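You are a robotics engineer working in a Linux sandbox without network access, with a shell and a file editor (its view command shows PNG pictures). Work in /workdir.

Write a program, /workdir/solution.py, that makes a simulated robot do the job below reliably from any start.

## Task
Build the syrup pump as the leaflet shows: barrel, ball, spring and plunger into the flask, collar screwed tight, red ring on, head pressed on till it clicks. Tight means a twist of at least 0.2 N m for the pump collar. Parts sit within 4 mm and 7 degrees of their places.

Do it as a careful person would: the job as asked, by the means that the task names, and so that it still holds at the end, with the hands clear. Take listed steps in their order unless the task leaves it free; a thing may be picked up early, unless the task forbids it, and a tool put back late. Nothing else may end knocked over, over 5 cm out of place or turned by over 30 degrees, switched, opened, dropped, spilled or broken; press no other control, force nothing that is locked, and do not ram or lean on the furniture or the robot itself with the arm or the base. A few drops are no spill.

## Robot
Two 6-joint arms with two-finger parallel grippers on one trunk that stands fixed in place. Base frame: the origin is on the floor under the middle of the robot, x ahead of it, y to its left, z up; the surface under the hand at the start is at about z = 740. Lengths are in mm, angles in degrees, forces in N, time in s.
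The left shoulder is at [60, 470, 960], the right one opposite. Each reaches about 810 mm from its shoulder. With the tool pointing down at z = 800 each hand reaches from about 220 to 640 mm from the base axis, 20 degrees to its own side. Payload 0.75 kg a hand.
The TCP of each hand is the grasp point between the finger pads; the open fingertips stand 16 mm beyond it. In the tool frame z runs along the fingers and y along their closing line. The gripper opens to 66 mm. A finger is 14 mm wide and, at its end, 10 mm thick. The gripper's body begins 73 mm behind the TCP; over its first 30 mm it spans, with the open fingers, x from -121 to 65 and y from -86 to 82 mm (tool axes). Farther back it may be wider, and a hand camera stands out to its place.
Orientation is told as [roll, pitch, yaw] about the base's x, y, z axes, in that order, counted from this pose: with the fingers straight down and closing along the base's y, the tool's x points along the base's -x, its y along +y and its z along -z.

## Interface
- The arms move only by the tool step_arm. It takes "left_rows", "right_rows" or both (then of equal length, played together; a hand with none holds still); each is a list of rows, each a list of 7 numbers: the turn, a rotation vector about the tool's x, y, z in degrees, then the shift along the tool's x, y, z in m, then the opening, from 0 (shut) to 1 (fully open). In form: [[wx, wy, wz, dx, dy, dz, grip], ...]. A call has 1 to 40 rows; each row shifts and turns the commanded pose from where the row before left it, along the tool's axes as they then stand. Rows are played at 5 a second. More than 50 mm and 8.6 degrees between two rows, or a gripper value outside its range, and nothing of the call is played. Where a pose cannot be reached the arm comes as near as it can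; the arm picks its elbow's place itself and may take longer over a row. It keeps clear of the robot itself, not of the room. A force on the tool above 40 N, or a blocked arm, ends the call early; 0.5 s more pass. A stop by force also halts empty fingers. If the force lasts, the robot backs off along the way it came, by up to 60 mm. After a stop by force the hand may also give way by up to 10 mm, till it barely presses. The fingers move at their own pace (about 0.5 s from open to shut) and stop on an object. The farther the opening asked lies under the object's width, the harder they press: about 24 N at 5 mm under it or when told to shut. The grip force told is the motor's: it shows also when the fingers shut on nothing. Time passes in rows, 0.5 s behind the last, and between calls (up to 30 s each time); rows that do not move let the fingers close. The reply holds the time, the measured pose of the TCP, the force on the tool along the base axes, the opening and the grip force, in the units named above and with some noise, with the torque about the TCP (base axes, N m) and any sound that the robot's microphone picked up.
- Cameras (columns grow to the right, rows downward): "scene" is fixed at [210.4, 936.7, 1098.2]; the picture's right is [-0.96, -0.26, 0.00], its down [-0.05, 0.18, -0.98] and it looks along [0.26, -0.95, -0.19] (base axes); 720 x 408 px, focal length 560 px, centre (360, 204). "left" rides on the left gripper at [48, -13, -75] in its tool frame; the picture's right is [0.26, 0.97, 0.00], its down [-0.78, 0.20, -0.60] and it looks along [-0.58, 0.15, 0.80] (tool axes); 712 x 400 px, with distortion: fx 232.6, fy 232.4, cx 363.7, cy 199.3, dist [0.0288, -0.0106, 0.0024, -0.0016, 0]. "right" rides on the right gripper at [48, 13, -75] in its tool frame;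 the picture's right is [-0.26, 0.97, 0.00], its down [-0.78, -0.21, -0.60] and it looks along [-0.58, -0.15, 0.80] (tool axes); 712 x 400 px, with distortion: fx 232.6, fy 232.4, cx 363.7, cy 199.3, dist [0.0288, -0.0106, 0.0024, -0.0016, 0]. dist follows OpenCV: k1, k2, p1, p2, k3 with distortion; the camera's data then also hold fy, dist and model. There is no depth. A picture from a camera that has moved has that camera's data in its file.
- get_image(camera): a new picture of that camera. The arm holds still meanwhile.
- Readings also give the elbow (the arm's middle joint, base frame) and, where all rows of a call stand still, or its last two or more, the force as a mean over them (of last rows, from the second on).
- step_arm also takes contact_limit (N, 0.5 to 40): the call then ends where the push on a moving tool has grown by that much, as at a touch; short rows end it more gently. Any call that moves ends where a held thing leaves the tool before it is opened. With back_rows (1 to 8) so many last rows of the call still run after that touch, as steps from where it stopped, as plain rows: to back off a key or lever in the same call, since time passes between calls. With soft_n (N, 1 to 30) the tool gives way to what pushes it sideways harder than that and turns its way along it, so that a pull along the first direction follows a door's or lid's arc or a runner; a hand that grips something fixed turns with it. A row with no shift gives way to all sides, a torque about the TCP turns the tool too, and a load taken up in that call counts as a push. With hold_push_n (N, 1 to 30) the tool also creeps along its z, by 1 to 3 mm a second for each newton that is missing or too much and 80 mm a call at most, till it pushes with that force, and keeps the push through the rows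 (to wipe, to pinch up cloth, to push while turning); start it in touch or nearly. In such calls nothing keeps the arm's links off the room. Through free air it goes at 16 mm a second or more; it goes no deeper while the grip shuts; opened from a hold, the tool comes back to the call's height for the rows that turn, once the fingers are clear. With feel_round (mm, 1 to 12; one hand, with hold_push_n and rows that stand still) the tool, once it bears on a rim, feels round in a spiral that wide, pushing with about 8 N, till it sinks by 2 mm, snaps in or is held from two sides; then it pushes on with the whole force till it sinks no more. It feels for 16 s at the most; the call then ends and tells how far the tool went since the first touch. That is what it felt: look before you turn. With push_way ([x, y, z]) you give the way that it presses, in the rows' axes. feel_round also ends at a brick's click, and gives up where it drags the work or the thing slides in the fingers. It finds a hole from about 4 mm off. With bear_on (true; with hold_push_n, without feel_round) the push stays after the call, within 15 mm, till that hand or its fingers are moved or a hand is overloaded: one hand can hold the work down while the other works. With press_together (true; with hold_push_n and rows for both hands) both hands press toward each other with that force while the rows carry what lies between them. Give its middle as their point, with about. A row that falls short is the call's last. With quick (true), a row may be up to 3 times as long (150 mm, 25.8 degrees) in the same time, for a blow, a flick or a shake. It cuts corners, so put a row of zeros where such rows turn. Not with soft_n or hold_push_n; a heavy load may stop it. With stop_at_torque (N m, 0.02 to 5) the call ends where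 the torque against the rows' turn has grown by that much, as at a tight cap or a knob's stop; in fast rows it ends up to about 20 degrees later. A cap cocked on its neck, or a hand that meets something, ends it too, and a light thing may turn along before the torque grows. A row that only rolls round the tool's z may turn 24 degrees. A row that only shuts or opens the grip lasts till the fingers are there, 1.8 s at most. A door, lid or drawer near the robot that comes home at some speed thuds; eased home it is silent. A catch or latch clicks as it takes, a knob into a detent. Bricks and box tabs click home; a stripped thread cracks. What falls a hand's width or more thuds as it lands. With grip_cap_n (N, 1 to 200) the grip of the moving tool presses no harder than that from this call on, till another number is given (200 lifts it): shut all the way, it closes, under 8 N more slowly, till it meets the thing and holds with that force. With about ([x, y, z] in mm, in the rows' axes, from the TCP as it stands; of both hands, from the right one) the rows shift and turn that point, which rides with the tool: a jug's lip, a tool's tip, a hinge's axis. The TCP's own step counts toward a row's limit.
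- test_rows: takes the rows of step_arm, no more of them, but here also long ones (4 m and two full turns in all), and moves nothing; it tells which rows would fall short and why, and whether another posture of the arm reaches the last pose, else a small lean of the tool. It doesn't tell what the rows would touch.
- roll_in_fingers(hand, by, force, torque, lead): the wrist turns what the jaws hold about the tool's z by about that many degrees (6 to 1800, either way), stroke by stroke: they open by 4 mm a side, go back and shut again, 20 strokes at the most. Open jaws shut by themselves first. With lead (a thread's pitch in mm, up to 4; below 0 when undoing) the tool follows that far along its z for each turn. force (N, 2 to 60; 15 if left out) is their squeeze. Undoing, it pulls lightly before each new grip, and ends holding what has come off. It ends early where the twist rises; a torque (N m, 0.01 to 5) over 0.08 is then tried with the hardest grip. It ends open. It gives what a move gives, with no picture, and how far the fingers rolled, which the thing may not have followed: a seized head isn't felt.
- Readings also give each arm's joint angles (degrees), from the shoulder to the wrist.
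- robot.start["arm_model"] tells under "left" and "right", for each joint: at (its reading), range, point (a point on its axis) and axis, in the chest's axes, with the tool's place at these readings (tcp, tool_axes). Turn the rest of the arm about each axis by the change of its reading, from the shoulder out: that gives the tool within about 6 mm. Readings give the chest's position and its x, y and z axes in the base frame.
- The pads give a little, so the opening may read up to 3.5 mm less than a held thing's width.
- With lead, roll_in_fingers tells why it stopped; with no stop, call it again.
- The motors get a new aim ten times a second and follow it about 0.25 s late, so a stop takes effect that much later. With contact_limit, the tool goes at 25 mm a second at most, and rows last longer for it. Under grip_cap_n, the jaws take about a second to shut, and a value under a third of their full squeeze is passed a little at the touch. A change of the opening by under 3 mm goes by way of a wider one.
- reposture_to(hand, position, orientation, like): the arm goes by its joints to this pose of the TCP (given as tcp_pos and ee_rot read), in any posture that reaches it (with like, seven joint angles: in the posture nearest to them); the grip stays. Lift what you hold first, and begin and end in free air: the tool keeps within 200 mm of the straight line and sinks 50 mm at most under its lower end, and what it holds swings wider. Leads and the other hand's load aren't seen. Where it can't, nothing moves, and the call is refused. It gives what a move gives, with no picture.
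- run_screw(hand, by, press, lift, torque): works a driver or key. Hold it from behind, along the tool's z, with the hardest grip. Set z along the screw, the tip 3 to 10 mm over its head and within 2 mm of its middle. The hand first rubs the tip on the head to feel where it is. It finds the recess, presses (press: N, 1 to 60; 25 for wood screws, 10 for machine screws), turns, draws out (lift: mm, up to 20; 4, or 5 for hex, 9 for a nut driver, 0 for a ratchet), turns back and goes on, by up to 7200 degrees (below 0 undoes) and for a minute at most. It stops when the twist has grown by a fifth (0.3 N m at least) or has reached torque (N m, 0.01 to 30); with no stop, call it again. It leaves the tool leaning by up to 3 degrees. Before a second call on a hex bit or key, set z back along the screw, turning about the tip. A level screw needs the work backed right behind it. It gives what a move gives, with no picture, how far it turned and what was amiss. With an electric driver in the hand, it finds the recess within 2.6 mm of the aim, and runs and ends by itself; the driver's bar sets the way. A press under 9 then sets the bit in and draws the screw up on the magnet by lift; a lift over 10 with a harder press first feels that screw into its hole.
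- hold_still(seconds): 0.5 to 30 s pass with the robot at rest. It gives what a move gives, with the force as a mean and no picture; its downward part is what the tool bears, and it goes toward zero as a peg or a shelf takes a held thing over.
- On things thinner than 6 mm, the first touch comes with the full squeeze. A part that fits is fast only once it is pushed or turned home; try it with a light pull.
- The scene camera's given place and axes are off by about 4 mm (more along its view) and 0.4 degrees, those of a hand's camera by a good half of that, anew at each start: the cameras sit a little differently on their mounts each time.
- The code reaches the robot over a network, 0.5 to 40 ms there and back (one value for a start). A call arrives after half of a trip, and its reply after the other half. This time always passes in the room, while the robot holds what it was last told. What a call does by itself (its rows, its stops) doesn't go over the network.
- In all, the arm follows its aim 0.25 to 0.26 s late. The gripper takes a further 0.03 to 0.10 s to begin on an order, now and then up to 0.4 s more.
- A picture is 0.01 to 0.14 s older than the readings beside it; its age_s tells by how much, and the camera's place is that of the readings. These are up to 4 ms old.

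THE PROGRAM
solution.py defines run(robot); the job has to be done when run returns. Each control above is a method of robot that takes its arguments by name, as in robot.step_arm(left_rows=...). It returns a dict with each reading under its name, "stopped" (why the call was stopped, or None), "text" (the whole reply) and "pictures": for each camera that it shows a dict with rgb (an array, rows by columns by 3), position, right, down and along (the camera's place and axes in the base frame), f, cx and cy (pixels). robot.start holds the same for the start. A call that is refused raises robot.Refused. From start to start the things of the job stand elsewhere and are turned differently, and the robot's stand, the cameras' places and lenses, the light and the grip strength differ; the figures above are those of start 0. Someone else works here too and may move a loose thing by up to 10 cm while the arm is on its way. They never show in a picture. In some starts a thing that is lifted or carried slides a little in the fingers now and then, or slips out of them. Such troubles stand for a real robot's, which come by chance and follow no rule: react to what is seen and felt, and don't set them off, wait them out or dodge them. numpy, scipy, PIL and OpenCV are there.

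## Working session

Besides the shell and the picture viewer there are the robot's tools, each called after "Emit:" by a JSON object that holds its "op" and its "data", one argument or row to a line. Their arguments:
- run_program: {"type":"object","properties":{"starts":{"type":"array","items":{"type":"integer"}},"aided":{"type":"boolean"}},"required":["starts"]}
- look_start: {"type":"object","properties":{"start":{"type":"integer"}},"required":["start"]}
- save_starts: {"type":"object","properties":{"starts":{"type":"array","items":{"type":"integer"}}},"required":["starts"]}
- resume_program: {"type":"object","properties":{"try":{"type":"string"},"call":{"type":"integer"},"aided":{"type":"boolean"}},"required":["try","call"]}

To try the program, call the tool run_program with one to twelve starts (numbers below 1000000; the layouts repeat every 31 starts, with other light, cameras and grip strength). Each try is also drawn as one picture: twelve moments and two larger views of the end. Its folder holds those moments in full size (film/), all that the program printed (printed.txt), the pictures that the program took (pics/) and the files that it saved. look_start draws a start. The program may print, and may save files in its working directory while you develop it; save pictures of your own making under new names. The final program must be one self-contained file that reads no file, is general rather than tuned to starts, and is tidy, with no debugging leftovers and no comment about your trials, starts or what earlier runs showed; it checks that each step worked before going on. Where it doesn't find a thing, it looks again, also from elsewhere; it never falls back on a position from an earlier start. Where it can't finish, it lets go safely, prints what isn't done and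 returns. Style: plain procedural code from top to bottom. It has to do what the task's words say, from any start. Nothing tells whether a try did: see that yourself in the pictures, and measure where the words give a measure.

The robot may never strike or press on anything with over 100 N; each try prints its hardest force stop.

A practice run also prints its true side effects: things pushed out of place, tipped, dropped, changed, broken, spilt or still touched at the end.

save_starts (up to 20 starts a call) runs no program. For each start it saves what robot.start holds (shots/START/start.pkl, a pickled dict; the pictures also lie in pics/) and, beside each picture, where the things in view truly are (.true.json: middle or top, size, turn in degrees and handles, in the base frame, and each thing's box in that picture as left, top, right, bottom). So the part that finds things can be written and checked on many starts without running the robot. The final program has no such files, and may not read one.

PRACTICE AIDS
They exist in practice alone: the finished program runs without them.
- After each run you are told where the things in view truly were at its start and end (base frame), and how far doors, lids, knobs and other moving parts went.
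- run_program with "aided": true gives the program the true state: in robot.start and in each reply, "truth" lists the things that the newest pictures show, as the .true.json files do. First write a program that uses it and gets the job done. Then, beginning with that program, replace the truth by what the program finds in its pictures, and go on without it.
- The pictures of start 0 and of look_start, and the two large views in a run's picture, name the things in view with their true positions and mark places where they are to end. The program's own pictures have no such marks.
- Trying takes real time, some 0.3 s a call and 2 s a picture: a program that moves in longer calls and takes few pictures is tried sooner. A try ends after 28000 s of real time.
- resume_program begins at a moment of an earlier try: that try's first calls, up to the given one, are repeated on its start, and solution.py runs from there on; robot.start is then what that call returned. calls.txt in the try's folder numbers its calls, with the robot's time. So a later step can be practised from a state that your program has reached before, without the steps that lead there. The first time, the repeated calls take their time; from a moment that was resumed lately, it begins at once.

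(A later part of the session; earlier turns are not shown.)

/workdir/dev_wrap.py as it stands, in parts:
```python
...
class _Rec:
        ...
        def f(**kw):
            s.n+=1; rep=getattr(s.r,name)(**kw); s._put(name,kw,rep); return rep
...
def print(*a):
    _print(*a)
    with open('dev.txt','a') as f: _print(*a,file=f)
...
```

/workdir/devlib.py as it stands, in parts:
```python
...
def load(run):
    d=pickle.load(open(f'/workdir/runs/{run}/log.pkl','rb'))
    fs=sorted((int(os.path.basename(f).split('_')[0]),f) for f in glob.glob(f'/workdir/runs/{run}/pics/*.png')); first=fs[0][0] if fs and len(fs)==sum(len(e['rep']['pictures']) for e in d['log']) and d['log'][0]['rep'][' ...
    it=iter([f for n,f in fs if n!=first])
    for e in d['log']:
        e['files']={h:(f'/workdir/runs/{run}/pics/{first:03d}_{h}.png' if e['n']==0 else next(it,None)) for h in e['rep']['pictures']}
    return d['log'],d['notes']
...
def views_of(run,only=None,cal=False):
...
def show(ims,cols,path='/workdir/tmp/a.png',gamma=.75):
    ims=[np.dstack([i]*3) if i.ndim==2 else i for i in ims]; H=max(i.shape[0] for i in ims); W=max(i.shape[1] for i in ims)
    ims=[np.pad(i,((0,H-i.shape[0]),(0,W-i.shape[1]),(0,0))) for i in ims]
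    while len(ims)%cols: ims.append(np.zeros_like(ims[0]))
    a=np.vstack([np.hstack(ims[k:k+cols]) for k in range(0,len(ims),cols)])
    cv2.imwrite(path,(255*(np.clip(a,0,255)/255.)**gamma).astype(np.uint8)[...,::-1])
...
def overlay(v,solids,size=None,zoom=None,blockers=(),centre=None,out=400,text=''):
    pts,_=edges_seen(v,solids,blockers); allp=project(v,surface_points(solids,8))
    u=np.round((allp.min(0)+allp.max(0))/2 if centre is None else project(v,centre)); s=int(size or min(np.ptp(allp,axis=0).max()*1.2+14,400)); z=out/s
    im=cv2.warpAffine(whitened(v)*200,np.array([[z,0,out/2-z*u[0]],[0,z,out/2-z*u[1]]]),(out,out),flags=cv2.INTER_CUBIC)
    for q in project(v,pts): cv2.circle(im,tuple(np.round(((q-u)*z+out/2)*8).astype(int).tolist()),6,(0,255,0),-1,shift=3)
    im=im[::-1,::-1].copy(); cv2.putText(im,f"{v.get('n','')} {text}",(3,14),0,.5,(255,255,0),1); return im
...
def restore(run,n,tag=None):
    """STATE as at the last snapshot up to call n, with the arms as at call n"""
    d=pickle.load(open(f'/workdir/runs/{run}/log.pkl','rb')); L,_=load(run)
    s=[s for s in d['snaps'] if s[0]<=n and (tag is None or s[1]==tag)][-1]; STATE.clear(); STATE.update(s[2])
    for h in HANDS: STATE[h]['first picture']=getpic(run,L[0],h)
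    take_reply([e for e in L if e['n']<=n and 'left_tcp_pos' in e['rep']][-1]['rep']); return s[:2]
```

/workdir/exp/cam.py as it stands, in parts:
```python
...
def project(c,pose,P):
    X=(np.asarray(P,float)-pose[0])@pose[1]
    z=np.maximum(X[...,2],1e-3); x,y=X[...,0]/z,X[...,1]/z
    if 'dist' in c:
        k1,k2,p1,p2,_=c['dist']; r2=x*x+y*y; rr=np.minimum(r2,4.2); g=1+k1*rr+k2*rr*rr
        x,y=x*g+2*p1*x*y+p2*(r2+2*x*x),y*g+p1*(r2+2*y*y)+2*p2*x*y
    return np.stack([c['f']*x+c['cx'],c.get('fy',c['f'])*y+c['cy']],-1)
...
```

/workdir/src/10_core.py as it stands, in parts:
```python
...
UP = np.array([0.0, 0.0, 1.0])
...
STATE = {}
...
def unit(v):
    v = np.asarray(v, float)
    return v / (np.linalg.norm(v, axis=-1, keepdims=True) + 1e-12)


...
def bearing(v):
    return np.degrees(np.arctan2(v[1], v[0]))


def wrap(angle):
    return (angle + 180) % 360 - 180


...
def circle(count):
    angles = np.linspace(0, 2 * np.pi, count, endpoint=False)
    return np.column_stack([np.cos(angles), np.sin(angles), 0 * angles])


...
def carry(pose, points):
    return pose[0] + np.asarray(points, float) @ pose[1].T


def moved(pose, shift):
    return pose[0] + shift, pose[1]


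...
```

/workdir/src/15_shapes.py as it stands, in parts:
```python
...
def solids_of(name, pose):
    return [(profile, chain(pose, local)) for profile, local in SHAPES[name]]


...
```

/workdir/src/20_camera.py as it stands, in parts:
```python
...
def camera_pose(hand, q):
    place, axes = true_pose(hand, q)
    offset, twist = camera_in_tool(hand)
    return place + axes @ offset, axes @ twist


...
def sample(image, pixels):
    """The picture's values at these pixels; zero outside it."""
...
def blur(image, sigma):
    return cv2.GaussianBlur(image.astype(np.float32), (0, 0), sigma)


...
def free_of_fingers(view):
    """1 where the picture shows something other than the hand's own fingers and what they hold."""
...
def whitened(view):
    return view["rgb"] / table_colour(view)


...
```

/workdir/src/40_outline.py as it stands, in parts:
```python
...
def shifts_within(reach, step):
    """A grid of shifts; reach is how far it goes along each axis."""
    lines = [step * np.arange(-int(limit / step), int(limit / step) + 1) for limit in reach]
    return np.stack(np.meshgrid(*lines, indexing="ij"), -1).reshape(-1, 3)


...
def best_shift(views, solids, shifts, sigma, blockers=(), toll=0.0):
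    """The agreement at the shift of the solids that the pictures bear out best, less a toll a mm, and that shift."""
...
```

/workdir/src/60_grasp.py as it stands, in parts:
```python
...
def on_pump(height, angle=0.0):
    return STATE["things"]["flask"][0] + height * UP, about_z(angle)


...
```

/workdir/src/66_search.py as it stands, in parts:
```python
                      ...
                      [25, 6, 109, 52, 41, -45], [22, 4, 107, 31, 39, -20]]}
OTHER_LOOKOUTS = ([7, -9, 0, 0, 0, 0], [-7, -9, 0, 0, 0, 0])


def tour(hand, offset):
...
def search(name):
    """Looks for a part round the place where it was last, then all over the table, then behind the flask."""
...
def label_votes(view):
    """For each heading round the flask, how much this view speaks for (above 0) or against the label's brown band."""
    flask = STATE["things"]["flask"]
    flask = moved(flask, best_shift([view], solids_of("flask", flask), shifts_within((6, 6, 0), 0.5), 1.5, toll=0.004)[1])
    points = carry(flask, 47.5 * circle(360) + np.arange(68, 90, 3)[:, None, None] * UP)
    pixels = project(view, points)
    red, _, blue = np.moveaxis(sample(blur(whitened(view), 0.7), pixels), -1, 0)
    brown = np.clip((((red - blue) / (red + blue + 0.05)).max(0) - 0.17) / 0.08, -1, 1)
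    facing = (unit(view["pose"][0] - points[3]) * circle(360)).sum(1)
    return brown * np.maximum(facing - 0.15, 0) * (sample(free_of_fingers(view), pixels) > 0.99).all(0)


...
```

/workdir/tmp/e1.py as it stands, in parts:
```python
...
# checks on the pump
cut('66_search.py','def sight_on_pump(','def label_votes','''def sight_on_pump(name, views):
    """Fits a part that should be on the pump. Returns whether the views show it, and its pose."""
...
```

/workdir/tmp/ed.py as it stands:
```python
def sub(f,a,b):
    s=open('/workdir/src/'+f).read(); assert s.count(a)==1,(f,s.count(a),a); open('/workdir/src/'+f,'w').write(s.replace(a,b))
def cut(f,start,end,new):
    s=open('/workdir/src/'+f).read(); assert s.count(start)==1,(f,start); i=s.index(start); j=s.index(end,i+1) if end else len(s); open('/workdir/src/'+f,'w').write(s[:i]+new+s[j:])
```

```bash
cd /workdir && cat src/65_find.py src/40_outline.py
```

```text
# ---------------------------------------------------------------- finding things

SEARCH_CENTRE, SEARCH_REACH = np.array([485.0, -10.0, 0.0]), np.array([275.0, 440.0, 0.0])
CELL = 2.0

# The ways in which a part may lie: which of its own directions points down, and how many headings are tried.
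RESTS = {"barrel": [((1, 0, -0.065), 48)], "ball": [((0, 0, -1), 1)],
         "spring": [((0, 0, -1), 1), ((1, 0, 0), 15)], "plunger": [((1, 0, 0.055), 36)],
         "collar": [((0, 0, -1), 1), ((0, 0, 1), 1), ((1, 0, 0), 9)], "ring": [((0, 0, -1), 1), ((1, 0, 0), 9)],
         "head": [((0, 0, -1), 24), ((0, 0, 1), 24), ((0.2, 0.96, -0.2), 24), ((0.2, -0.96, -0.2), 24)]}
LIKELY = 0.22


def on_sheet(across, up):
    return np.multiply.outer(across, [0, 1, 0]) + np.multiply.outer(up, LEAFLET_SLOPE)


def find_leaflet(views):
    """Finds the leaflet by its drawing of the pump from above, and its heading by its ruled lines."""
    x, y, _ = circle(20).T
    round_about = np.vstack([on_sheet(-y, x)] * 2)
    middle = on_sheet(-100, 56)
    disc = np.vstack([on_sheet(radius * x, radius * y) for radius in (31, 13.5)])
    spot, shifts = np.array([620, 90, TABLE_Z + middle[2]]), shifts_within((180, 330, 0), 3)
    scores = np.concatenate([agreement(views, lambda view: (spot + disc, round_about), some, 2)
                             for some in np.array_split(shifts, 20)])
    if scores.max() < 0.22:
        return None
    across, up = np.meshgrid(np.arange(-190, 200, 10), [7, 16, 103, 190, 277, 308])
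    points = np.vstack([disc + middle, on_sheet(across.ravel(), up.ravel())])
    tangents = np.vstack([round_about, on_sheet(np.ones(up.size), np.zeros(up.size))])
    spot, shifts, tries = spot + shifts[scores.argmax()], shifts_within((6, 6, 0), 2), []
    for angle in np.arange(-20, 21):
        pose = spot - about_z(angle) @ middle, about_z(angle)
        scores = agreement(views, lambda view: (carry(pose, points), tangents @ pose[1].T), shifts, 2)
        tries.append((scores.max(), moved(pose, shifts[scores.argmax()])))
    return best_of(tries)[0][1]


def upright_places(name, views, centre, reach):
    """The few places at which the pictures best show the edges of this thing standing upright."""
    found = []
    for tile in shifts_within(reach + 40, 80) + [*centre[:2], TABLE_Z]:
        score, shift = best_shift(views, solids_of(name, (tile, np.eye(3))), shifts_within((40, 40, 0), 5), 3.5)
        found.append((score, tile + shift))
    return [place for _, place in best_of(found, 6)]


def find_flask(views, centre, reach):
    """The place at which the pictures show the flask, or None."""
    tries = []
    for place in upright_places("flask", views, centre, reach):
        score, shift = best_shift(views, solids_of("flask", (place, np.eye(3))), shifts_within((9, 9, 0), 1.5), 1.2)
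        tries.append((score, place + shift))
    score, place = best_of(tries)[0]
    return place if score > 0.2 else None


def open_to_table(view, name):
    """1 where neither the fingers, the leaflet's drawings nor things other than this part are in the way."""
    mask = np.ones_like(free_of_fingers(view))
    sheet = on_sheet(*(grid.ravel() for grid in np.meshgrid(np.linspace(-210, 210, 9), np.linspace(22, 308, 7))))
    blot_out(mask, view, carry(STATE["leaflet"], sheet), view["pose"])
    blot_out_solids(mask, view, standing_solids(but=(name,)), view["pose"])
    return free_of_fingers(view) * (cv2.erode(mask, np.ones((9, 9))) if name == "spring" else mask)


def seen_from_above(name, views, picture_of, grid, share=0.5):
    """What the pictures agree on at each point of the grid, and how many of them show it."""
    values, count = [], 0
    for view in views:
        pixels = project(view, grid)
        shown = sample(open_to_table(view, name), pixels) > 0.99
        values.append(np.where(shown[..., None], sample(picture_of(view), pixels).reshape(grid.shape[:-1] + (-1,)), 99))
        count = count + shown
    values = np.array(values)
    values.sort(0)
    rank = np.maximum(count - 1, 0)[None, ..., None] * share
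    fused = sum(np.take_along_axis(values, near(rank).astype(int), 0)[0] for near in (np.floor, np.ceil)) / 2
    return np.where(count[..., None] > 0, fused, 1).astype(np.float32), count


def fine_pattern(view):
    """How strongly each spot of the picture is patterned in two directions."""
    across, down = (slope.mean(2) for slope in slopes_of(view))
    xx, yy, xy = (blur(product, 2.5) for product in (across * across, down * down, across * down))
    return np.sqrt(np.maximum((xx + yy) / 2 - np.hypot((xx - yy) / 2, xy), 0))


def clues(name, views, grid):
    """From 0 to 1, how much each point of the grid looks like this part."""
    taken = (leaflet_distance(grid.reshape(-1, 3)) < 0).reshape(grid.shape[:2]).astype(np.uint8)
    for solid in standing_solids(but=(name,)):
        fill_hull(taken, (surface_points([solid], 4) - grid[0, 0])[:, 1::-1] / CELL, 1)
    if name == "spring":
        pattern, count = seen_from_above(name, views, fine_pattern, grid, 0.4)
        clue, taken = 1.6 * pattern[..., 0] / (pattern[..., 0] + 0.012) - 0.3, cv2.dilate(taken, np.ones((5, 5)))
    else:
        colours, count = seen_from_above(name, views, whitened, grid)
        red, green, blue = np.moveaxis(colours, -1, 0)
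        if name == "ring":
            clue = ((red - green) / (red + green + 0.1) - 0.15) / 0.2
        elif name == "ball":
            clue = ((blue - red) / (blue + red + 0.1) - 0.2) / 0.2
        elif name in ("collar", "head"):
            clue = (0.42 - colours.max(-1)) / 0.12
        else:
            disc = cv2.getStructuringElement(cv2.MORPH_ELLIPSE, (17, 17))
            lighter = np.min([cv2.morphologyEx(blur(red + lift * (past_board_edge(grid) < 0), 0.8), cv2.MORPH_TOPHAT, disc)
                              for lift in (0, 0.38)], 0)
            clue = 1.4 * lighter / (lighter + 0.1) - 0.1
    return (np.clip(clue, 0, 1) * np.minimum(count / min(len(views), 2), 1) * (taken == 0)).astype(np.float32)


def footprint(name, pose):
    """A filter that answers to the part's shape from above."""
    cells = np.round(carry(pose, SURFACE[name])[:, :2] / CELL).astype(int)
    half = abs(cells).max() + 6
    inside = np.zeros((2 * half + 1,) * 2, np.uint8)
    inside[tuple((cells + half).T)] = 1
    rim = cv2.dilate(inside, np.ones((11, 11))) - cv2.dilate(inside, np.ones((5, 5)))
    return (inside / inside.sum() - 0.6 * rim / rim.sum()).astype(np.float32)


def rests_of(name):
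    return [resting(name, down, 360 * k / count) for down, count in RESTS[name] for k in range(count)]


def is_ruled_out(name, pose):
    """Whether two close looks have already missed the part at this place."""
    return sum(other == name and np.linalg.norm(place - middle_of(name, pose)) < 20 for other, place in STATE["ruled_out"]) > 1


def candidates(name, views, centre, reach):
    """Poses at which the part may lie, each after how well it answers to the clues."""
    grid = (shifts_within(reach, CELL) + [*centre[:2], 0]).reshape(2 * int(reach[0] / CELL) + 1, -1, 3)
    grid[..., 2] = floor_under(grid)
    found, maps = [], {}
    for pose in rests_of(name):
        height = 5 * round(middle_of(name, pose)[2] / 5)
        if height not in maps:
            maps[height] = clues(name, views, grid + height * UP)
        answer = cv2.filter2D(maps[height], -1, footprint(name, pose), borderType=cv2.BORDER_CONSTANT)
        answer[grid[..., 0] < sure_corner()[0] - 45] = -1
        apart = int(HEIGHT[name] / 6) + 6
        for _ in range(4):
            i, j = np.unravel_index(answer.argmax(), answer.shape)
            found.append((float(answer[i, j]), moved(pose, grid[i, j])))
            answer[max(i - apart, 0):i + apart + 1, max(j - apart, 0):j + apart + 1] = -1
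    kept = []
    for answer, pose in best_of(found, 400):
        alike = sum(np.linalg.norm(other[0] - pose[0]) < 25 and other[1][2] @ pose[1][2] > 0.9 for _, other in kept)
        if answer > 0.15 and alike < 2 and len(kept) < 60 and not is_ruled_out(name, pose):
            kept.append((answer, pose))
    if name == "plunger":
        kept += [(0.6, (np.r_[place[:2], floor_under(place)], np.eye(3)))
                 for place in upright_places(name, views, centre, reach)]
    return kept


def variations(name, pose):
    """Other ways in which the part may lie at the same place."""
    middle = middle_of(name, pose)
    poses = [moved(rest, np.r_[middle[:2], floor_under(middle)]) for rest in rests_of(name)]
    if abs(past_board_edge(middle)) < 25 and name not in ("ball", "spring"):
        poses += [nudged(pose, np.r_[0, 0, 0, tilt * heading(angle)], HEIGHT[name] / 2)
                  for tilt in ((5,) if name == "barrel" else (18, 36)) for angle in range(0, 360, 45)]
    return poses


def clearest(name, pose, views, count=6):
    """The views that show most of the part."""
    points = carry(pose, SURFACE[name][::len(SURFACE[name]) // 40])
    shown = [sample(free_of_fingers(view), project(view, points)).sum() / np.linalg.norm(view["pose"][0] - pose[0])
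             * (1 - 0.9 * hidden_by(solids_of("flask", STATE["things"]["flask"])[0], points, view["pose"][0]).mean())
             for view in views]
    return [views[k] for k in np.argsort(shown)[::-1][:count] if shown[k] > 0]


def likeness(name, pose, views, blockers):
    """How well the pictures bear out the part at this pose; over LIKELY they do."""
    score = best_shift(views, solids_of(name, pose), np.zeros((1, 3)), 1.2, blockers)[0]
    return 1.4 * score if name == "spring" else score


def along_coils(pose, views):
    """The pose of a spring that is seen from the side, slid along its axis to where the pictures are finely patterned."""
    heights, slides = np.arange(-45.0, 46), np.arange(-16, 17)
    scores = -0.12 * len(views) * abs(slides)
    for view in views:
        pixels = project(view, carry(pose, np.outer(heights + 15, UP)))
        pattern = sample(fine_pattern(view), pixels)
        slant = np.radians(angle_between(pose[1][:, 2], view["pose"][0] - middle_of("spring", pose)))
        covered = abs(heights - slides[:, None]) < 17 + 7.6 / max(abs(np.tan(slant)), 0.5)
        scores = scores + covered @ ((pattern / (pattern + 0.012) - 0.37) * sample(free_of_fingers(view), pixels))
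    return moved(pose, slides[scores.argmax()] * pose[1][:, 2])


def refine(name, pose, views):
    """Fits a loose part to the pictures. Returns its likeness and its pose."""
    blockers = in_front_of(name)
    if name == "spring":
        pose = along_coils(pose, views) if abs(pose[1][2, 2]) < 0.5 else pose
        pose = moved(pose, best_shift(views, solids_of(name, pose), shifts_within((2, 2, 1), 1), 1.2, blockers)[1])
        spread, reaches = [1, 1, 1, 0.5, 0.5, 6], (2, 1.5)
    else:
        spread, reaches = [5, 5, 3] + [0.01 if name == "ball" else 12] * 3, (4, 3, 3, 2, 1.5)
    x, _, _ = fit_pose(views, lambda x: solids_of(name, nudged(pose, x, HEIGHT[name] / 2)), spread, reaches, None, blockers, 0.6)
    pose = nudged(pose, x, HEIGHT[name] / 2)
    return likeness(name, pose, views, blockers), pose


def best_fit(name, guesses, views, slack=6, sigma=2):
    """Tries guesses (credit, pose) against the pictures. Returns the best as (likeness + credit, credit, pose)."""
    blockers, tried = standing_solids(but=(name,)), []
    for credit, pose in guesses:
        chosen = clearest(name, pose, views)
        if chosen and gap_to(blockers[len(HOLDERS):], middle_of(name, pose)[None]) > 2:
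            score, shift = best_shift(chosen, solids_of(name, pose), shifts_within((slack, slack, 2), 2), sigma, blockers)
            tried.append((score + credit, credit, moved(pose, shift), chosen))
    fits = [(-1, 0, None)]
    for _, credit, pose, chosen in best_of(tried, 4):
        score, pose = refine(name, pose, chosen)
        fits.append((score + credit, credit, pose))
    return best_of(fits)[0]


def find_part(name, views, centre, reach):
    """The pose at which the pictures show this part, or None."""
    guesses = [(0.3 * answer, pose) for answer, pose in candidates(name, views, centre, reach)]
    score, credit, pose = best_fit(name, guesses, views)
    if pose is not None:
        others = best_fit(name, [(credit, other) for other in variations(name, pose)], views, 8)
        score, credit, pose = best_of([(score, credit, pose), others])[0]
    return pose if score > (0.26 if name == "spring" else 0.38) else None


# ---------------------------------------------------------------- fitting outlines to pictures

def hidden_by(solid, points, eye):
    """Whether the solid stands between each point and the eye."""
    profile, (place, axes) = solid
    points, eye = (points - place) @ axes, (eye - place) @ axes
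    way = unit(eye - points)
    flat = (way[:, :2] ** 2).sum(1) + 1e-9
    middle = -(points[:, :2] * way[:, :2]).sum(1) / flat
    half = np.sqrt(np.maximum(middle ** 2 - ((points[:, :2] ** 2).sum(1) - profile[:, 0].max() ** 2) / flat, 0))
    ends = np.sort(([profile[:, 1].min(), profile[:, 1].max()] - points[:, 2:]) / (way[:, 2:] + 1e-9), 1)
    first = np.maximum(np.maximum(middle - half, ends[:, 0]), 0)
    last = np.minimum(np.minimum(middle + half, ends[:, 1]), np.linalg.norm(eye - points, axis=1))
    hidden = last > first
    if not hidden.any():
        return hidden
    steps = first[hidden, None] + (last - first)[hidden, None] * np.linspace(0.02, 0.98, 25)
    spots = points[hidden, None] + way[hidden, None] * steps[..., None]
    hidden[hidden] = inside_profile(profile, np.hypot(spots[..., 0], spots[..., 1]), spots[..., 2]).any(1)
    return hidden


def solid_edges(solid, eye, spacing):
    """Points, tangents and outward directions on those rims and contours of a solid that face the eye."""
    profile, pose = solid
    eye = (eye - pose[0]) @ pose[1]
    steps = np.roll(profile, -1, 0) - profile
    along = unit(steps)
    normals = along[:, ::-1] * [1, -1]
    far = np.hypot(*eye[:2]) + 1e-6
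    level = (normals * (profile - [0, eye[2]])).sum(1)
    rows = []
    for k, (r, z) in enumerate(profile):
        if r > 0.01:
            count = int(2 * np.pi * r / spacing) + 6
            angles = (np.arange(count) + 0.5) * 2 * np.pi / count
            before, after = (normals[j, 0] * far * np.cos(angles) > level[j] for j in (k - 1, k))
            convex = normals[k - 1] @ along[k] < 0
            sharp = along[k - 1] @ along[k] < 0.8
            lift = unit(normals[k - 1] + normals[k])
            rows += [(r, z, a, *lift, 0, 0, 1) for a in angles[((before ^ after) & convex) | (before & after & sharp)]]
        if abs(level[k]) < normals[k, 0] * far:
            count = int(np.linalg.norm(steps[k]) / spacing + 0.7)
            angle = np.arccos(level[k] / (normals[k, 0] * far))
            rows += [(*(profile[k] + (j + 0.5) / count * steps[k]), side * angle, *normals[k], *along[k], 0)
                     for j in range(count) for side in (-1, 1)]
    r, z, angle, lift_r, lift_z, along_r, along_z, round_about = np.array(rows).reshape(-1, 8).T[..., None]
    angle = angle + np.arctan2(eye[1], eye[0])
    out = np.hstack([np.cos(angle), np.sin(angle), 0 * angle])
    return (carry(pose, r * out + z * UP), (along_r * out + along_z * UP + round_about * np.cross(UP, out)) @ pose[1].T,
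            (lift_r * out + lift_z * UP) @ pose[1].T)


def edges_seen(view, solids, blockers=(), spacing=2.5, anywhere=False):
    """Points and tangents on the edges that this view shows of the solids; spacing is in pixels.

    With anywhere, edges outside the picture or behind the fingers are kept.
    """
    eye = view["pose"][0]
    step = spacing * max(np.linalg.norm(eye - solids[0][1][0]), 80) / view["lens"]["f"]
    points, tangents, lifts = (np.vstack(part) for part in zip(*[solid_edges(solid, eye, step) for solid in solids]))
    seen = (sample(free_of_fingers(view), project(view, points)) > 0.99) | anywhere
    for solid in [*solids, *blockers]:
        seen[seen] = ~hidden_by(solid, (points + 0.15 * lifts)[seen], eye)
    return points[seen], tangents[seen]


def edge_picture(view):
    """The picture on a scale on which steps in dark and in light places count alike."""
    if "edges" not in view:
        view["edges"] = packed(blur(np.sqrt(np.minimum(whitened(view), 9) + 0.02), 0.6))
    return view["edges"]


def fit_pose(views, solids_at, spread, reaches=(5, 3, 2, 1.5), start=None, blockers=(), looseness=0.3):
    """Moves solids till their edges lie on those in the pictures.

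    solids_at(x) gives the solids for unknowns x, which are expected at zero give or take their spread.
    Each camera may be off its place by about looseness. Returns x, the share of edges met and x's covariance.
    """
    size = len(spread)
    spread = np.r_[spread, [looseness] * 3 * len(views)]
    x = np.r_[np.zeros(size) if start is None else start, np.zeros(3 * len(views))]
    for reach in reaches:
        marks, wanted, solids = [], 0, solids_at(x[:size])
        for k, view in enumerate(views):
            pose = moved(view["pose"], x[size + 3 * k:][:3])
            points, tangents = edges_seen(view, solids, blockers)
            wanted += len(points)
            if len(points):
                pixels, normals = normals_of(view, points, tangents, pose)
                offsets, heights = step_along(edge_picture(view), pixels, normals, reach)
                owners = np.argmin([abs(distance_to(solid, points)) for solid in solids], 0)
                for j, (_, frame) in enumerate(solids):
                    good = (heights > 0.02) & (owners == j)
                    marks.append((k, j, (points[good] - frame[0]) @ frame[1],
                                  (pixels + normals * offsets[:, None])[good], normals[good]))
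        if wanted < 10:
            return x[:size], 0.0, np.diag(spread[:size] ** 2)

        def misfit(x):
            solids = solids_at(x[:size])
            return np.concatenate([((project(views[k], carry(solids[j][1], local) - x[size + 3 * k:][:3]) - seen)
                                    * normals).sum(1) for k, j, local, seen, normals in marks])

        x, errors, covariance = solve(misfit, x, spread, reach / 4, 1, max(reach / 2, 1))
    return x[:size], (abs(errors) < 0.7).sum() / wanted, covariance[:size, :size]


def nudged(pose, x, pivot):
    """The pose shifted by x[:3] and turned by x[3:6] about the point of its axis at the height pivot."""
    axes = turn(x[3:6]) @ pose[1]
    return pose[0] + x[:3] + pivot * (pose[1] - axes)[:, 2], axes


def slopes_of(view):
    return [cv2.Sobel(edge_picture(view), cv2.CV_32F, *order, scale=1 / (8 * PACKING)) for order in ((1, 0), (0, 1))]


def edge_field(view, sigma, pixels):
    """At each pixel the direction of its edge (as a doubled angle, shorter if faint) and whether it can be seen."""
    step = int(sigma)
    if sigma not in view:
        across, down = slopes_of(view)
        field = np.dstack([(across * across - down * down).mean(2), (2 * across * down).mean(2)])
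        slope = np.sqrt(np.linalg.norm(field, axis=2, keepdims=True))
        free = free_of_fingers(view)[..., None]
        view[sigma] = packed(blur(np.dstack([free * field / (slope * (slope + 0.015) + 1e-9), free]), sigma)[::step, ::step])
    return sample(view[sigma], pixels / step)


def agreement(views, edges_of, shifts, sigma):
    """For each shift, how well the pictures bear out the edges that edges_of(view) gives: 0 not at all, 1 fully."""
    votes, count = np.zeros(len(shifts)), 20.0
    for view in views:
        points, tangents = edges_of(view)
        if len(points):
            x, y = normals_of(view, points, tangents)[1].T
            field = edge_field(view, sigma, project(view, points + shifts[:, None]))
            votes, count = votes + field[..., 0] @ (x * x - y * y) + field[..., 1] @ (2 * x * y), count + field[..., 2].sum(1)
    return votes / count


def shifts_within(reach, step):
    """A grid of shifts; reach is how far it goes along each axis."""
    lines = [step * np.arange(-int(limit / step), int(limit / step) + 1) for limit in reach]
    return np.stack(np.meshgrid(*lines, indexing="ij"), -1).reshape(-1, 3)


def coil_edges(pose, count):
    """Points and tangents that run round the spring as its coils do."""
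    angles, heights = 2.4 * np.arange(count), np.linspace(1, 29, count)
    outward = np.column_stack([np.cos(angles), np.sin(angles), 0 * angles])
    return carry(pose, 7 * outward + np.outer(heights, UP)), np.cross(UP, outward) @ pose[1].T


def best_shift(views, solids, shifts, sigma, blockers=(), toll=0.0):
    """The agreement at the shift of the solids that the pictures bear out best, less a toll a mm, and that shift."""
    def edges_of(view):
        points, tangents = edges_seen(view, solids, blockers, 2 * sigma, True)
        if solids[0][0] is SHAPES["spring"][0][0]:
            return [np.vstack(pair) for pair in zip((points, tangents), coil_edges(solids[0][1], len(points)))]
        return points, tangents

    scores = agreement(views, edges_of, shifts, sigma) - toll * np.linalg.norm(shifts, axis=1)
    return scores.max(), shifts[scores.argmax()]
```

```bash
cd /workdir && grep -n -A40 "finish head" runs/032_start71/dev.txt | head -50; ls runs/032_start71/pics | tail -85 | head -20; cat tmp/why.py
```

```text
151:[579 857s] == finish head
152-the label is not to be seen
153-[595 882s] regain
154-the label is not to be seen
155-[611 910s] regain
156-the label is not to be seen
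157-[627 936s] regain
158-the label is not to be seen
159-[643 963s] regain
160-the label is not to be seen
161-[659 990s] regain
162-the label is not to be seen
163-[675 1020s] regain
164-the label is not to be seen
165-[691 1050s] regain
166-the label is not to be seen
167-[707 1077s] regain
168-the label is not to be seen
169-[723 1106s] regain
170-the label is not to be seen
171-[739 1132s] regain
172-the label is not to be seen
173-[755 1160s] regain
174-[771 1188s] label 345 true -15.0
175-[777 1197s] pump True d [ 0.57  0.19 -1.46] like 0.53 [0.01 0.   1.  ]
176-[777 1197s] on pump head True at [  0.36   0.15 195.21] tilt 0.6 yaw 120.1 like 0.51 <true d[1.75 0.11] low 195.5 tilt 1 relyaw 135>
177-[781 1202s] settle left [-0.77 -0.91  3.27]
178-[785 1211s] !! step_arm snap None
179-[786 1212s] pressed True [-0.1, -1.0, 7.3]
180-Not done: head, because the head could not be pressed home with its spout over the label
181-[788 1214s] regain
182-[791 1224s] END cpu 155
733_left.png
736_left.json
736_left.png
738_left.json
738_left.png
740_left.json
740_left.png
742_left.json
742_left.png
744_left.json
744_left.png
747_left.json
747_left.png
750_left.json
750_left.png
752_left.json
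752_left.png
754_left.json
754_left.png
756_left.json
import sys; sys.path.insert(0,'/workdir/tmp')
from plan import *
from collections import Counter
def prep(st,n):
    setup(st); T=STATE['things']
    for m in ORDER[:ORDER.index(n)]:
        T[m]=on_pump(SEAT[m]); STATE['built'].append(m)
        if m in('ball','spring'): del T[m]
    return T
def why(hand,name,pose,tool,width,opening):
    others,own=standing_solids(but=(name,)),solids_of(name,pose); g=[]
    for lift,apart in((0,opening),(0,width),(12,opening),(24,opening),(40,opening)):
        q=reachable(hand,moved(tool,lift*UP),-1)
        if q is None: return 'reach',0
        a,b=arm_gaps(hand,q,apart,others); points,radii=arm_points(hand,q,apart); c=(floor_distance(points)-radii)[2*len(FINGER_POINTS):].min(); d=gap_to(own,points,radii,4)
        if b<1: return 'table',b
        if a<-2: return 'things',a
        if c<3: return 'body',c
        if d<min((apart-width)/2-1,3): return f'own{lift}{"o" if apart>width else "c"}',d
        g.append(a)
    return 'ok',min(g)
if __name__=='__main__':
  for st,n in eval(sys.argv[1]):
    T=prep(st,n); print('L',st%31,n)
    for h in HANDS:
        for p in PINCHES[n]:
            O=grip_options(h,n,T[n],p); R=[why(h,n,T[n],t,p[1],p[1]+9) for c,t in O]
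            on=[cost_onward(h,n,relative(t,T[n]),p[1],6) for (c,t),r in zip(O,R) if r[0]=='ok'][:400:3]
            print(' ',h,p,len(O),{k:(v,round(float(max(r[1] for r in R if r[0]==k)),1)) for k,v in Counter(r[0] for r in R).items()},'onward',min(on,default=None))
```

```bash
cd /workdir && cat > tmp/lab.py <<'EOF'
import sys; sys.path.insert(0,'/workdir')
from devlib import *
run='032_start71'
V=views_of(run,only=range(580,612),cal=True)
restore(run,579)
ims=[]
F=STATE['things']['flask'][0]; print(F)
votes=np.zeros(360)
for v in V[:14]:
    v['pose']=camera_pose('left',v['q'])
    d=v['pose'][0]-on_pump(78)[0]
    w=label_votes(v); votes+=w
    within = 89 * ndimage.uniform_filter1d(votes, 89, mode="wrap")
    label = (within + 0.01 * ndimage.gaussian_filter1d(within, 30, mode="wrap")).argmax()
    print(v['n'],'eye bearing %.0f r %.0f h %.0f'%(bearing(d),np.hypot(*d[:2]),d[2]),'label',label,within[label].round(1),w.reshape(24,15).mean(1).round(1))
    ims.append(overlay(v,solids_of('flask',STATE['things']['flask']),out=300))
show(ims[:8],4)
EOF
./py tmp/lab.py
```

```text
[419.2  117.23 740.92]
582 eye bearing 135 r 171 h 149 label 312 -0.0 [ 0.   0.   0.   0.  -0.  -0.1 -0.3 -0.4 -0.5 -0.5 -0.4 -0.3 -0.   0.   0.   0.   0.   0.   0.   0.   0.   0.   0.   0. ]
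585 eye bearing -47 r 101 h 194 label 345 1.7 [ 0.   0.   0.   0.   0.   0.   0.   0.   0.   0.   0.   0.   0.   0.   0.   0.   0.   0.  -0.  -0.1  0.1  0.  -0.  -0. ]
587 eye bearing -16 r 101 h 190 label 345 2.6 [ 0. -0.  0.  0.  0.  0.  0.  0.  0.  0.  0.  0.  0.  0.  0.  0.  0.  0.  0.  0. -0. -0.  0.  0.]
589 eye bearing -15 r 99 h 191 label 345 3.4 [ 0. -0.  0.  0.  0.  0.  0.  0.  0.  0.  0.  0.  0.  0.  0.  0.  0.  0.  0.  0. -0.  0.  0.  0.]
591 eye bearing -15 r 100 h 190 label 345 4.0 [ 0. -0.  0.  0.  0.  0.  0.  0.  0.  0.  0.  0.  0.  0.  0.  0.  0.  0.  0.  0. -0. -0.  0.  0.]
593 eye bearing -15 r 100 h 194 label 345 4.2 [ 0. -0.  0.  0.  0.  0.  0.  0.  0.  0.  0.  0.  0.  0.  0.  0.  0.  0.  0.  0. -0. -0.  0.  0.]
595 eye bearing -15 r 100 h 195 label 345 4.7 [ 0. -0.  0.  0.  0.  0.  0.  0.  0.  0.  0.  0.  0.  0.  0.  0.  0.  0.  0.  0. -0. -0.  0.  0.]
598 eye bearing 136 r 169 h 151 label 345 4.7 [ 0.   0.   0.   0.  -0.  -0.1 -0.3 -0.4 -0.5 -0.5 -0.4 -0.3 -0.1  0.   0.   0.   0.   0.   0.   0.   0.   0.   0.   0. ]
601 eye bearing -47 r 101 h 191 label 345 6.1 [ 0.   0.   0.   0.   0.   0.   0.   0.   0.   0.   0.   0.   0.   0.   0.   0.   0.   0.  -0.  -0.1  0.1  0.  -0.  -0. ]
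603 eye bearing -14 r 101 h 196 label 345 6.7 [ 0. -0.  0.  0.  0.  0.  0.  0.  0.  0.  0.  0.  0.  0.  0.  0.  0.  0.  0.  0. -0. -0.  0.  0.]
605 eye bearing -14 r 99 h 186 label 345 7.8 [ 0.  0.  0.  0.  0.  0.  0.  0.  0.  0.  0.  0.  0.  0.  0.  0.  0.  0.  0.  0. -0. -0.  0.  0.]
607 eye bearing -15 r 100 h 193 label 345 8.1 [ 0. -0.  0.  0.  0.  0.  0.  0.  0.  0.  0.  0.  0.  0.  0.  0.  0.  0.  0.  0. -0. -0.  0.  0.]
609 eye bearing -15 r 100 h 191 label 345 8.4 [ 0. -0.  0.  0.  0.  0.  0.  0.  0.  0.  0.  0.  0.  0.  0.  0.  0.  0.  0.  0. -0. -0.  0.  0.]
611 eye bearing -15 r 99 h 186 label 345 9.2 [ 0.  0.  0.  0.  0.  0.  0.  0.  0.  0.  0.  0.  0.  0.  0.  0.  0.  0.  0.  0. -0. -0.  0.  0.]
```

View /workdir/tmp/a.png

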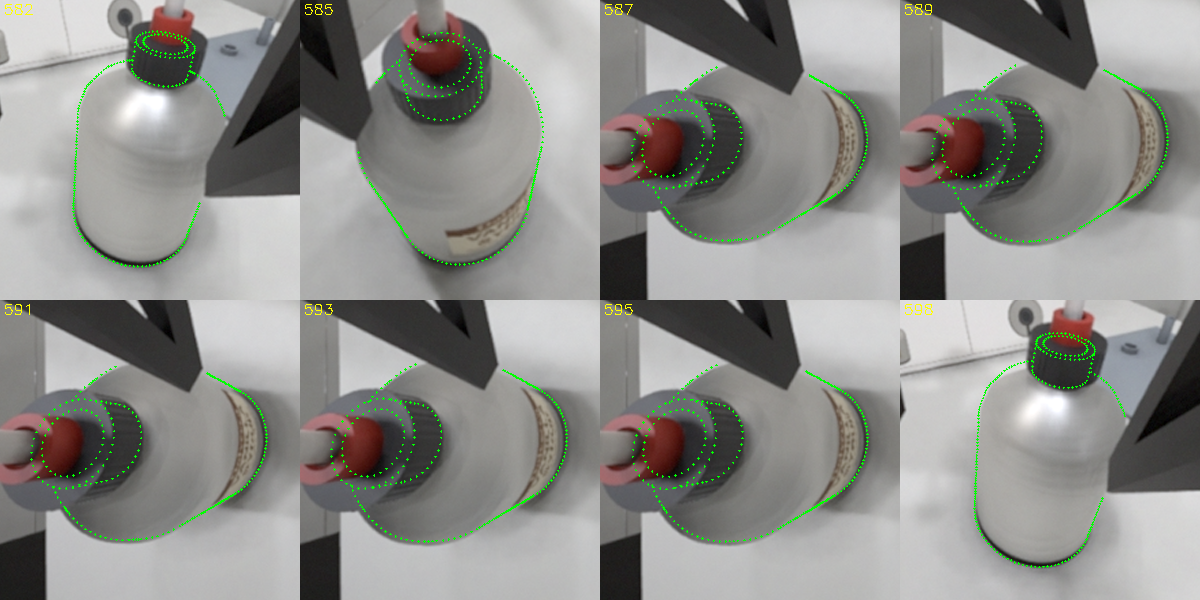

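```bash
cd /workdir && cat > tmp/lab2.py <<'EOF'
import sys; sys.path.insert(0,'/workdir')
from devlib import *
import re
out=[]
for d in sorted(glob.glob('/workdir/runs/032_*')+glob.glob('/workdir/runs/029_*')):
    run=os.path.basename(d); txt=open(d+'/dev.txt').read()
    m=re.search(r'\[(\d+) \d+s\] == finish head',txt); k=re.search(r'\[(\d+) \d+s\] label (\d+) true (\S+)',txt)
    if not m or not k: continue
    a,b,tr=int(m[1]),min(int(k[1]),int(m[1])+16),float(k[3])
    V=views_of(run,only=range(a,b+1),cal=True); restore(run,a)
    for v in V:
        v['pose']=camera_pose('left',v['q']); flask=STATE['things']['flask']
        flask = moved(flask, best_shift([v], solids_of("flask", flask), shifts_within((6, 6, 0), 0.5), 1.5, toll=0.004)[1])
        points = carry(flask, 47.5 * circle(360) + np.arange(62, 92, 2)[:, None, None] * UP)
        pixels = project(v, points)
        red, _, blue = np.moveaxis(sample(blur(whitened(v), 0.7), pixels), -1, 0)
        br=((red - blue) / (red + blue + 0.05)).max(0)
        facing = (unit(v["pose"][0] - points[7]) * circle(360)).sum(1); ok=(sample(free_of_fingers(v), pixels) > 0.99).all(0)&(facing>0.3*facing.max())
        off=abs(wrap(np.arange(360)-tr-STATE['board'][2]*0)); i=ok&(off<38); o=ok&(off>52); e=v['pose'][0]-on_pump(78)[0]
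        out.append((run,v['n'],tr,br,facing,ok))
        print(run,v['n'],'r %.0f h %.0f fmax %.2f'%(np.hypot(*e[:2]),e[2],facing.max()),'in',np.percentile(br[i],[5,50]).round(2) if i.any() else '-','out',np.percentile(br[o],[50,95,100]).round(2) if o.any() else '-')
pickle.dump(out,open('/workdir/tmp/lab.pkl','wb'))
EOF
./py tmp/lab2.py
```

```text
[ WARN:0@0.344] global loadsave.cpp:275 findDecoder imread_(''): can't open/read file: check file path/integrity
Traceback (most recent call last):
  File "/workdir/tmp/lab2.py", line 10, in <module>
    V=views_of(run,only=range(a,b+1),cal=True); restore(run,a)
  File "/workdir/devlib.py", line 24, in views_of
    v=make_view(h,getpic(run,e,h)); v['n']=e['n']; out.append(v)
                  ~~~~~~^^^^^^^^^
  File "/workdir/devlib.py", line 12, in getpic
    p=dict(e['rep']['pictures'][h]); p['rgb']=cv2.imread(e['files'][h])[...,::-1].copy(); return p
                                              ~~~~~~~~~~~~~~~~~~~~~~~~~^^^^^^^^^^
TypeError: 'NoneType' object is not subscriptable
```

```bash
cd /workdir && df -h . | tail -1; for d in runs/029_* runs/032_*; do echo $d $(ls $d/pics 2>/dev/null | wc -l); done; sed -i "s#+glob.glob('/workdir/runs/029_\*')##" tmp/lab2.py; ./py tmp/lab2.py
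```

```text
/dev/vda        252G  2.4G   79G   3% /
runs/029_start62 0
runs/029_start72 0
runs/029_start74 0
runs/029_start76 0
runs/029_start79 0
runs/029_start80 0
runs/029_start85 0
runs/029_start86 0
runs/029_start87 0
runs/029_start89 0
runs/029_start91 0
runs/029_start92 0
runs/032_start62 228
runs/032_start65 206
runs/032_start68 218
runs/032_start70 200
runs/032_start71 390
runs/032_start77 200
runs/032_start78 214
runs/032_start81 242
runs/032_start82 224
runs/032_start85 220
runs/032_start89 322
runs/032_start92 308
032_start62 515 r 72 h 261 fmax 0.09 in [0.04 0.07] out -
032_start62 518 r 171 h 150 fmax 0.64 in - out [0.03 0.03 0.03]
032_start62 520 r 130 h 172 fmax 0.43 in [0.2 0.3] out [0.03 0.03 0.03]
032_start65 473 r 108 h 226 fmax 0.29 in - out -
032_start65 476 r 170 h 151 fmax 0.63 in [0.26 0.36] out [0.03 0.03 0.03]
032_start65 478 r 170 h 150 fmax 0.63 in [0.36 0.43] out [0.03 0.03 0.03]
032_start68 528 r 56 h 249 fmax 0.04 in - out [0.01 0.02 0.02]
032_start68 531 r 171 h 148 fmax 0.64 in [0.25 0.25] out [0.02 0.03 0.03]
032_start68 533 r 129 h 169 fmax 0.43 in [0.19 0.27] out [0.03 0.03 0.03]
032_start70 459 r 72 h 251 fmax 0.10 in - out [0.02 0.02 0.02]
032_start70 462 r 172 h 149 fmax 0.64 in - out [0.01 0.02 0.02]
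032_start70 464 r 168 h 146 fmax 0.63 in [0.15 0.2 ] out [0.01 0.02 0.02]
032_start70 467 r 170 h 150 fmax 0.63 in [0.18 0.26] out [0.01 0.02 0.02]
032_start71 579 r 62 h 257 fmax 0.06 in - out [0.01 0.02 0.02]
032_start71 582 r 171 h 149 fmax 0.63 in - out [0.02 0.03 0.03]
032_start71 585 r 101 h 194 fmax 0.26 in [0.08 0.16] out [0.03 0.03 0.03]
032_start71 587 r 101 h 190 fmax 0.27 in [0.14 0.18] out -
032_start71 589 r 99 h 191 fmax 0.26 in [0.15 0.18] out -
032_start71 591 r 100 h 190 fmax 0.27 in [0.14 0.17] out -
032_start71 593 r 100 h 194 fmax 0.26 in [0.14 0.17] out -
032_start71 595 r 100 h 195 fmax 0.26 in [0.15 0.17] out -
032_start77 456 r 65 h 259 fmax 0.06 in - out [0.01 0.02 0.02]
032_start77 459 r 171 h 150 fmax 0.63 in - out [0.02 0.02 0.02]
032_start77 461 r 169 h 151 fmax 0.63 in [0.2 0.3] out [0.01 0.01 0.02]
032_start77 465 r 170 h 151 fmax 0.63 in [0.26 0.38] out [0.02 0.02 0.02]
032_start78 503 r 73 h 245 fmax 0.11 in - out -
032_start78 506 r 170 h 149 fmax 0.64 in [0.26 0.39] out [0.03 0.03 0.03]
032_start78 508 r 169 h 151 fmax 0.63 in [0.29 0.41] out [0.03 0.03 0.03]
032_start81 556 r 58 h 264 fmax 0.04 in - out [0.01 0.02 0.02]
032_start81 560 r 168 h 149 fmax 0.63 in - out [0.02 0.03 0.03]
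032_start81 562 r 131 h 171 fmax 0.43 in [0.21 0.28] out [0.02 0.02 0.02]
032_start81 564 r 129 h 170 fmax 0.43 in [0.2  0.26] out [0.02 0.02 0.02]
032_start82 531 r 98 h 217 fmax 0.25 in - out -
032_start82 534 r 172 h 148 fmax 0.65 in - out [0.02 0.02 0.02]
032_start82 536 r 131 h 172 fmax 0.43 in [0.14 0.23] out [0.01 0.02 0.02]
032_start82 538 r 169 h 149 fmax 0.63 in [0.23 0.34] out [0.01 0.02 0.02]
032_start85 534 r 62 h 263 fmax 0.06 in - out [0.01 0.01 0.01]
032_start85 537 r 170 h 150 fmax 0.63 in - out [0.02 0.02 0.02]
032_start85 540 r 130 h 169 fmax 0.43 in [0.11 0.17] out [0.01 0.02 0.02]
032_start85 543 r 171 h 153 fmax 0.62 in [0.24 0.35] out [0.02 0.02 0.02]
```

```bash
cd /workdir && cat > tmp/lab3.py <<'EOF'
import sys; sys.path.insert(0,'/workdir')
from devlib import *
D=pickle.load(open('/workdir/tmp/lab.pkl','rb'))
for th,w,width in((0.17,.08,89),(0.09,.05,89),(0.09,.05,91),(0.11,.07,89),(0.10,.06,91)):
  print(th,w,width); last=None; line=''
  for run,n,tr,br,facing,ok in D:
    if facing.max()<.255 or n==473: continue
    if run!=last: votes=np.zeros(360); last=run; line+=' | '
    votes+=np.clip((br-th)/w,-1,1)*np.maximum(facing-0.25*facing.max(),0)*ok
    within = width * ndimage.uniform_filter1d(votes, width, mode="wrap")
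    label = (within + 0.01 * ndimage.gaussian_filter1d(within, 30, mode="wrap")).argmax()
    if within[label]>1: line+='%.0f(%.0f) '%(wrap(label-tr),within[label])
  print(line)
EOF
./py tmp/lab3.py; cat tmp/plan.py
```

```text
0.17 0.08 89
 | 0(20)  | 0(25) 0(59)  | 2(19)  | -1(5) -1(30)  | 0(2) 0(3) 0(4) 0(4) -8(4) -9(4)  | 0(23) 0(56)  | 0(30) 0(63)  | 0(6) 0(25)  | 0(2) 0(34)  | 1(4) 1(36) 
0.09 0.05 89
 | 0(23)  | -1(25) 0(59)  | 1(23)  | 0(6) 0(39)  | -1(9) -1(21) -1(33) -1(45) -1(57) -2(69)  | -1(23) -1(57)  | 1(31) 1(64)  | 0(7) 0(29)  | 1(3) 0(37)  | 0(6) 0(39) 
0.09 0.05 91
 | 0(23)  | 0(25) 0(59)  | 1(23)  | -1(6) -1(39)  | 0(9) 0(21) 0(33) 0(45) -1(57) -1(69)  | 0(23) 0(57)  | 0(31) 0(64)  | -1(7) -1(29)  | 0(3) 0(37)  | 1(6) 1(39) 
0.11 0.07 89
 | 0(22)  | 0(25) 0(59)  | 1(22)  | -1(6) -1(39)  | -1(7) -1(18) -1(28) -1(39) -1(48) -1(58)  | 0(23) -1(57)  | 1(30) 0(64)  | 0(7) 0(29)  | 0(3) 0(36)  | 0(5) 0(38) 
0.1 0.06 91
 | 0(22)  | 0(25) 1(59)  | 1(22)  | -2(6) -1(39)  | 0(8) 0(20) 0(31) 0(43) 0(54) -1(66)  | 1(23) 0(57)  | 0(30) 0(64)  | -1(7) -1(29)  | -1(3) 0(37)  | 1(6) 1(39) 
from devlib import *
import time
def setup(st):
    reset(); d=pickle.load(open(f'/workdir/tmp/ds/{st}.pkl','rb'))
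    for h in HANDS: STATE[h].update({k:d[h][k] for k in('offsets','flex','mount')}); STATE[h].update(q=PARK.copy(),width=66.)
    STATE['board']=d['board']; R,things,L=pickle.load(open(f'/workdir/tmp/ds/found{st}.pkl','rb')); STATE['leaflet']=L
    STATE['things']={n:(on_floor(n,p) if n!='flask' else p) for n,p in things.items()}
if __name__=='__main__':
  for st in eval(sys.argv[1]):
    setup(st); s=f'L{st%31:02d} '; t0=time.time(); T=STATE['things']
    for n in ORDER:
        t=time.time(); detour=6; s+=f'| {n[:3]} '
        for k in range(4):
            g=choose_grip(n,T[n],detour)
            if g is None:
                try: h,tool,sh=choose_shove(n,detour); s+=f'SHOVE{h[0]}{sh[:2].round()}t{angle_between(tool[1][:,2],-UP):.0f} '; T[n]=moved(T[n],sh); continue
                except Trouble: s+='NONE '; break
            h=g['hand']; ih=relative(g['tool'],T[n]); plan=h=='left' and way_onto_pump(n,ih,g['pinch'][1],2)
            s+=f"{h[0]}c{g['cost']:.0f}g{g['gap']:.0f}{'!' if g['gap']<1.5 else ''} "
            if plan: s+=f'l{lean_of(plan[1]):.0f} '; break
            del T[n]; STATE[h].update(holds=n,in_hand=ih,pinch=g['pinch'])
            try: T[n]=choose_place(h)[0]
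            except Trouble as e: s+='NOPLACE '; STATE[h]['holds']=None; break
            STATE[h]['holds']=None; detour+=6; s+='' if abs(T[n][1][2,2]-1)<.05 or n=='barrel' else f'{T[n][1][2].round(1)}'
        T[n]=on_pump(SEAT[n]+8*(n=='collar')); STATE['built'].append(n)
        if n in('ball','spring'): del T[n]
        if n=='collar':
            try: s+=f"S{plan_stroke('collar',-330)[1]} "
            except Trouble: s+='NOSTROKE '
        if time.time()-t>6: s+=f'({time.time()-t:.0f}s)'
    print(s,f'{time.time()-t0:.0f}s',flush=True)
```

```bash
cd /workdir && cat > tmp/e.py <<'EOF'
from ed import *
sub('66_search.py',"""max(0) - 0.17) / 0.08, -1, 1)""","""max(0) - 0.09) / 0.05, -1, 1)""")
sub('66_search.py',"""    return brown * np.maximum(facing - 0.15, 0) * (sample(free_of_fingers(view), pixels) > 0.99).all(0)""",
"""    return brown * np.maximum(facing - facing.max() / 4, 0) * (sample(free_of_fingers(view), pixels) > 0.99).all(0)""")
sub('66_search.py',"""within = 89 * ndimage.uniform_filter1d(votes, 89, mode="wrap")""","""within = LABEL_ARC * ndimage.uniform_filter1d(votes, LABEL_ARC, mode="wrap")""")
sub('66_search.py',"""OTHER_LOOKOUTS = ([7, -9, 0, 0, 0, 0], [-7, -9, 0, 0, 0, 0])
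""","""OTHER_LOOKOUTS = ([7, -9, 0, 0, 0, 0], [-7, -9, 0, 0, 0, 0])
LABEL_ARC = 91
""")
EOF
cd tmp && python3 e.py; cd ..; grep -n -A14 "add ring" runs/032_start92/dev.txt | cut -c1-200; grep -n -B3 -A6 "flask was not" runs/032_start92/dev.txt | cut -c1-220; ls runs/032_start92 runs/032_start92/film
```

```text
119:[500 721s] == add ring
120-[505 736s] sight ring moved [ 1.79 -0.54 -1.1 ] ax [-0. -0.  1.] like 0.56
121-there is no way to get at the ring
122-[505 736s] regain
123-[511 752s] sight ring moved [-0.09  0.19 -0.92] ax [-0. -0.  1.] like 0.56
124-there is no way to get at the ring
125-[511 752s] regain
126-[516 766s] sight ring moved [-0.1  -0.31 -1.07] ax [-0. -0.  1.] like 0.56
127-there is no way to get at the ring
128-[516 766s] regain
129-[522 782s] sight ring moved [-0.07  0.14 -0.97] ax [-0. -0.  1.] like 0.56
130-there is no way to get at the ring
131-[522 782s] regain
132-[527 799s] sight ring moved [ 0.16  0.02 -0.8 ] ax [-0. -0.  1.] like 0.56
133-there is no way to get at the ring
26-[114 203s] put on barrel lean 86 angle 45 end 55
27-[118 212s] load barrel like 0.51 d [-0.1  -0.14 -0.04] lean 86.1>86.0 y 0.5 w 22.6 <err [-0.9  3.4  0.6] tilt 0/0>
28-[118 212s] pump False d [0. 0. 0.] like -0.05 
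29:the flask was not where it had been
30-[155 269s] regain
31-[156 275s] put on barrel lean 86 angle 45 end 55
32-[161 283s] load barrel like 0.56 d [ 0.38 -0.04  0.96] lean 86.0>86.1 y 0.0 w 22.0 <err [-1.5  3.3  1.2] tilt 0/0>
33-[161 283s] pump True d [ 1.87 -0.96 -1.05] like 0.53 
34-[173 301s] load barrel like 0.36 d [-0.05  0.13  0.51] lean 86.1>86.0 y -0.1 w 22.0 <err [-0.8  3.5  1.6] tilt 0/0>
35-[173 301s] let go barrel held at [ 1.34 -0.05 42.6 ] F [-3.3, 3.0, 4.4]
runs/032_start92:
calls.txt
dev.txt
film
film.png
log.pkl
pics
printed.txt
solution.py

runs/032_start92/film:
00_0s.png
01_38s.png
02_94s.png
03_145s.png
04_210s.png
05_264s.png
06_379s.png
07_467s.png
08_644s.png
09_899s.png
10_999s.png
11_1116s.png
```

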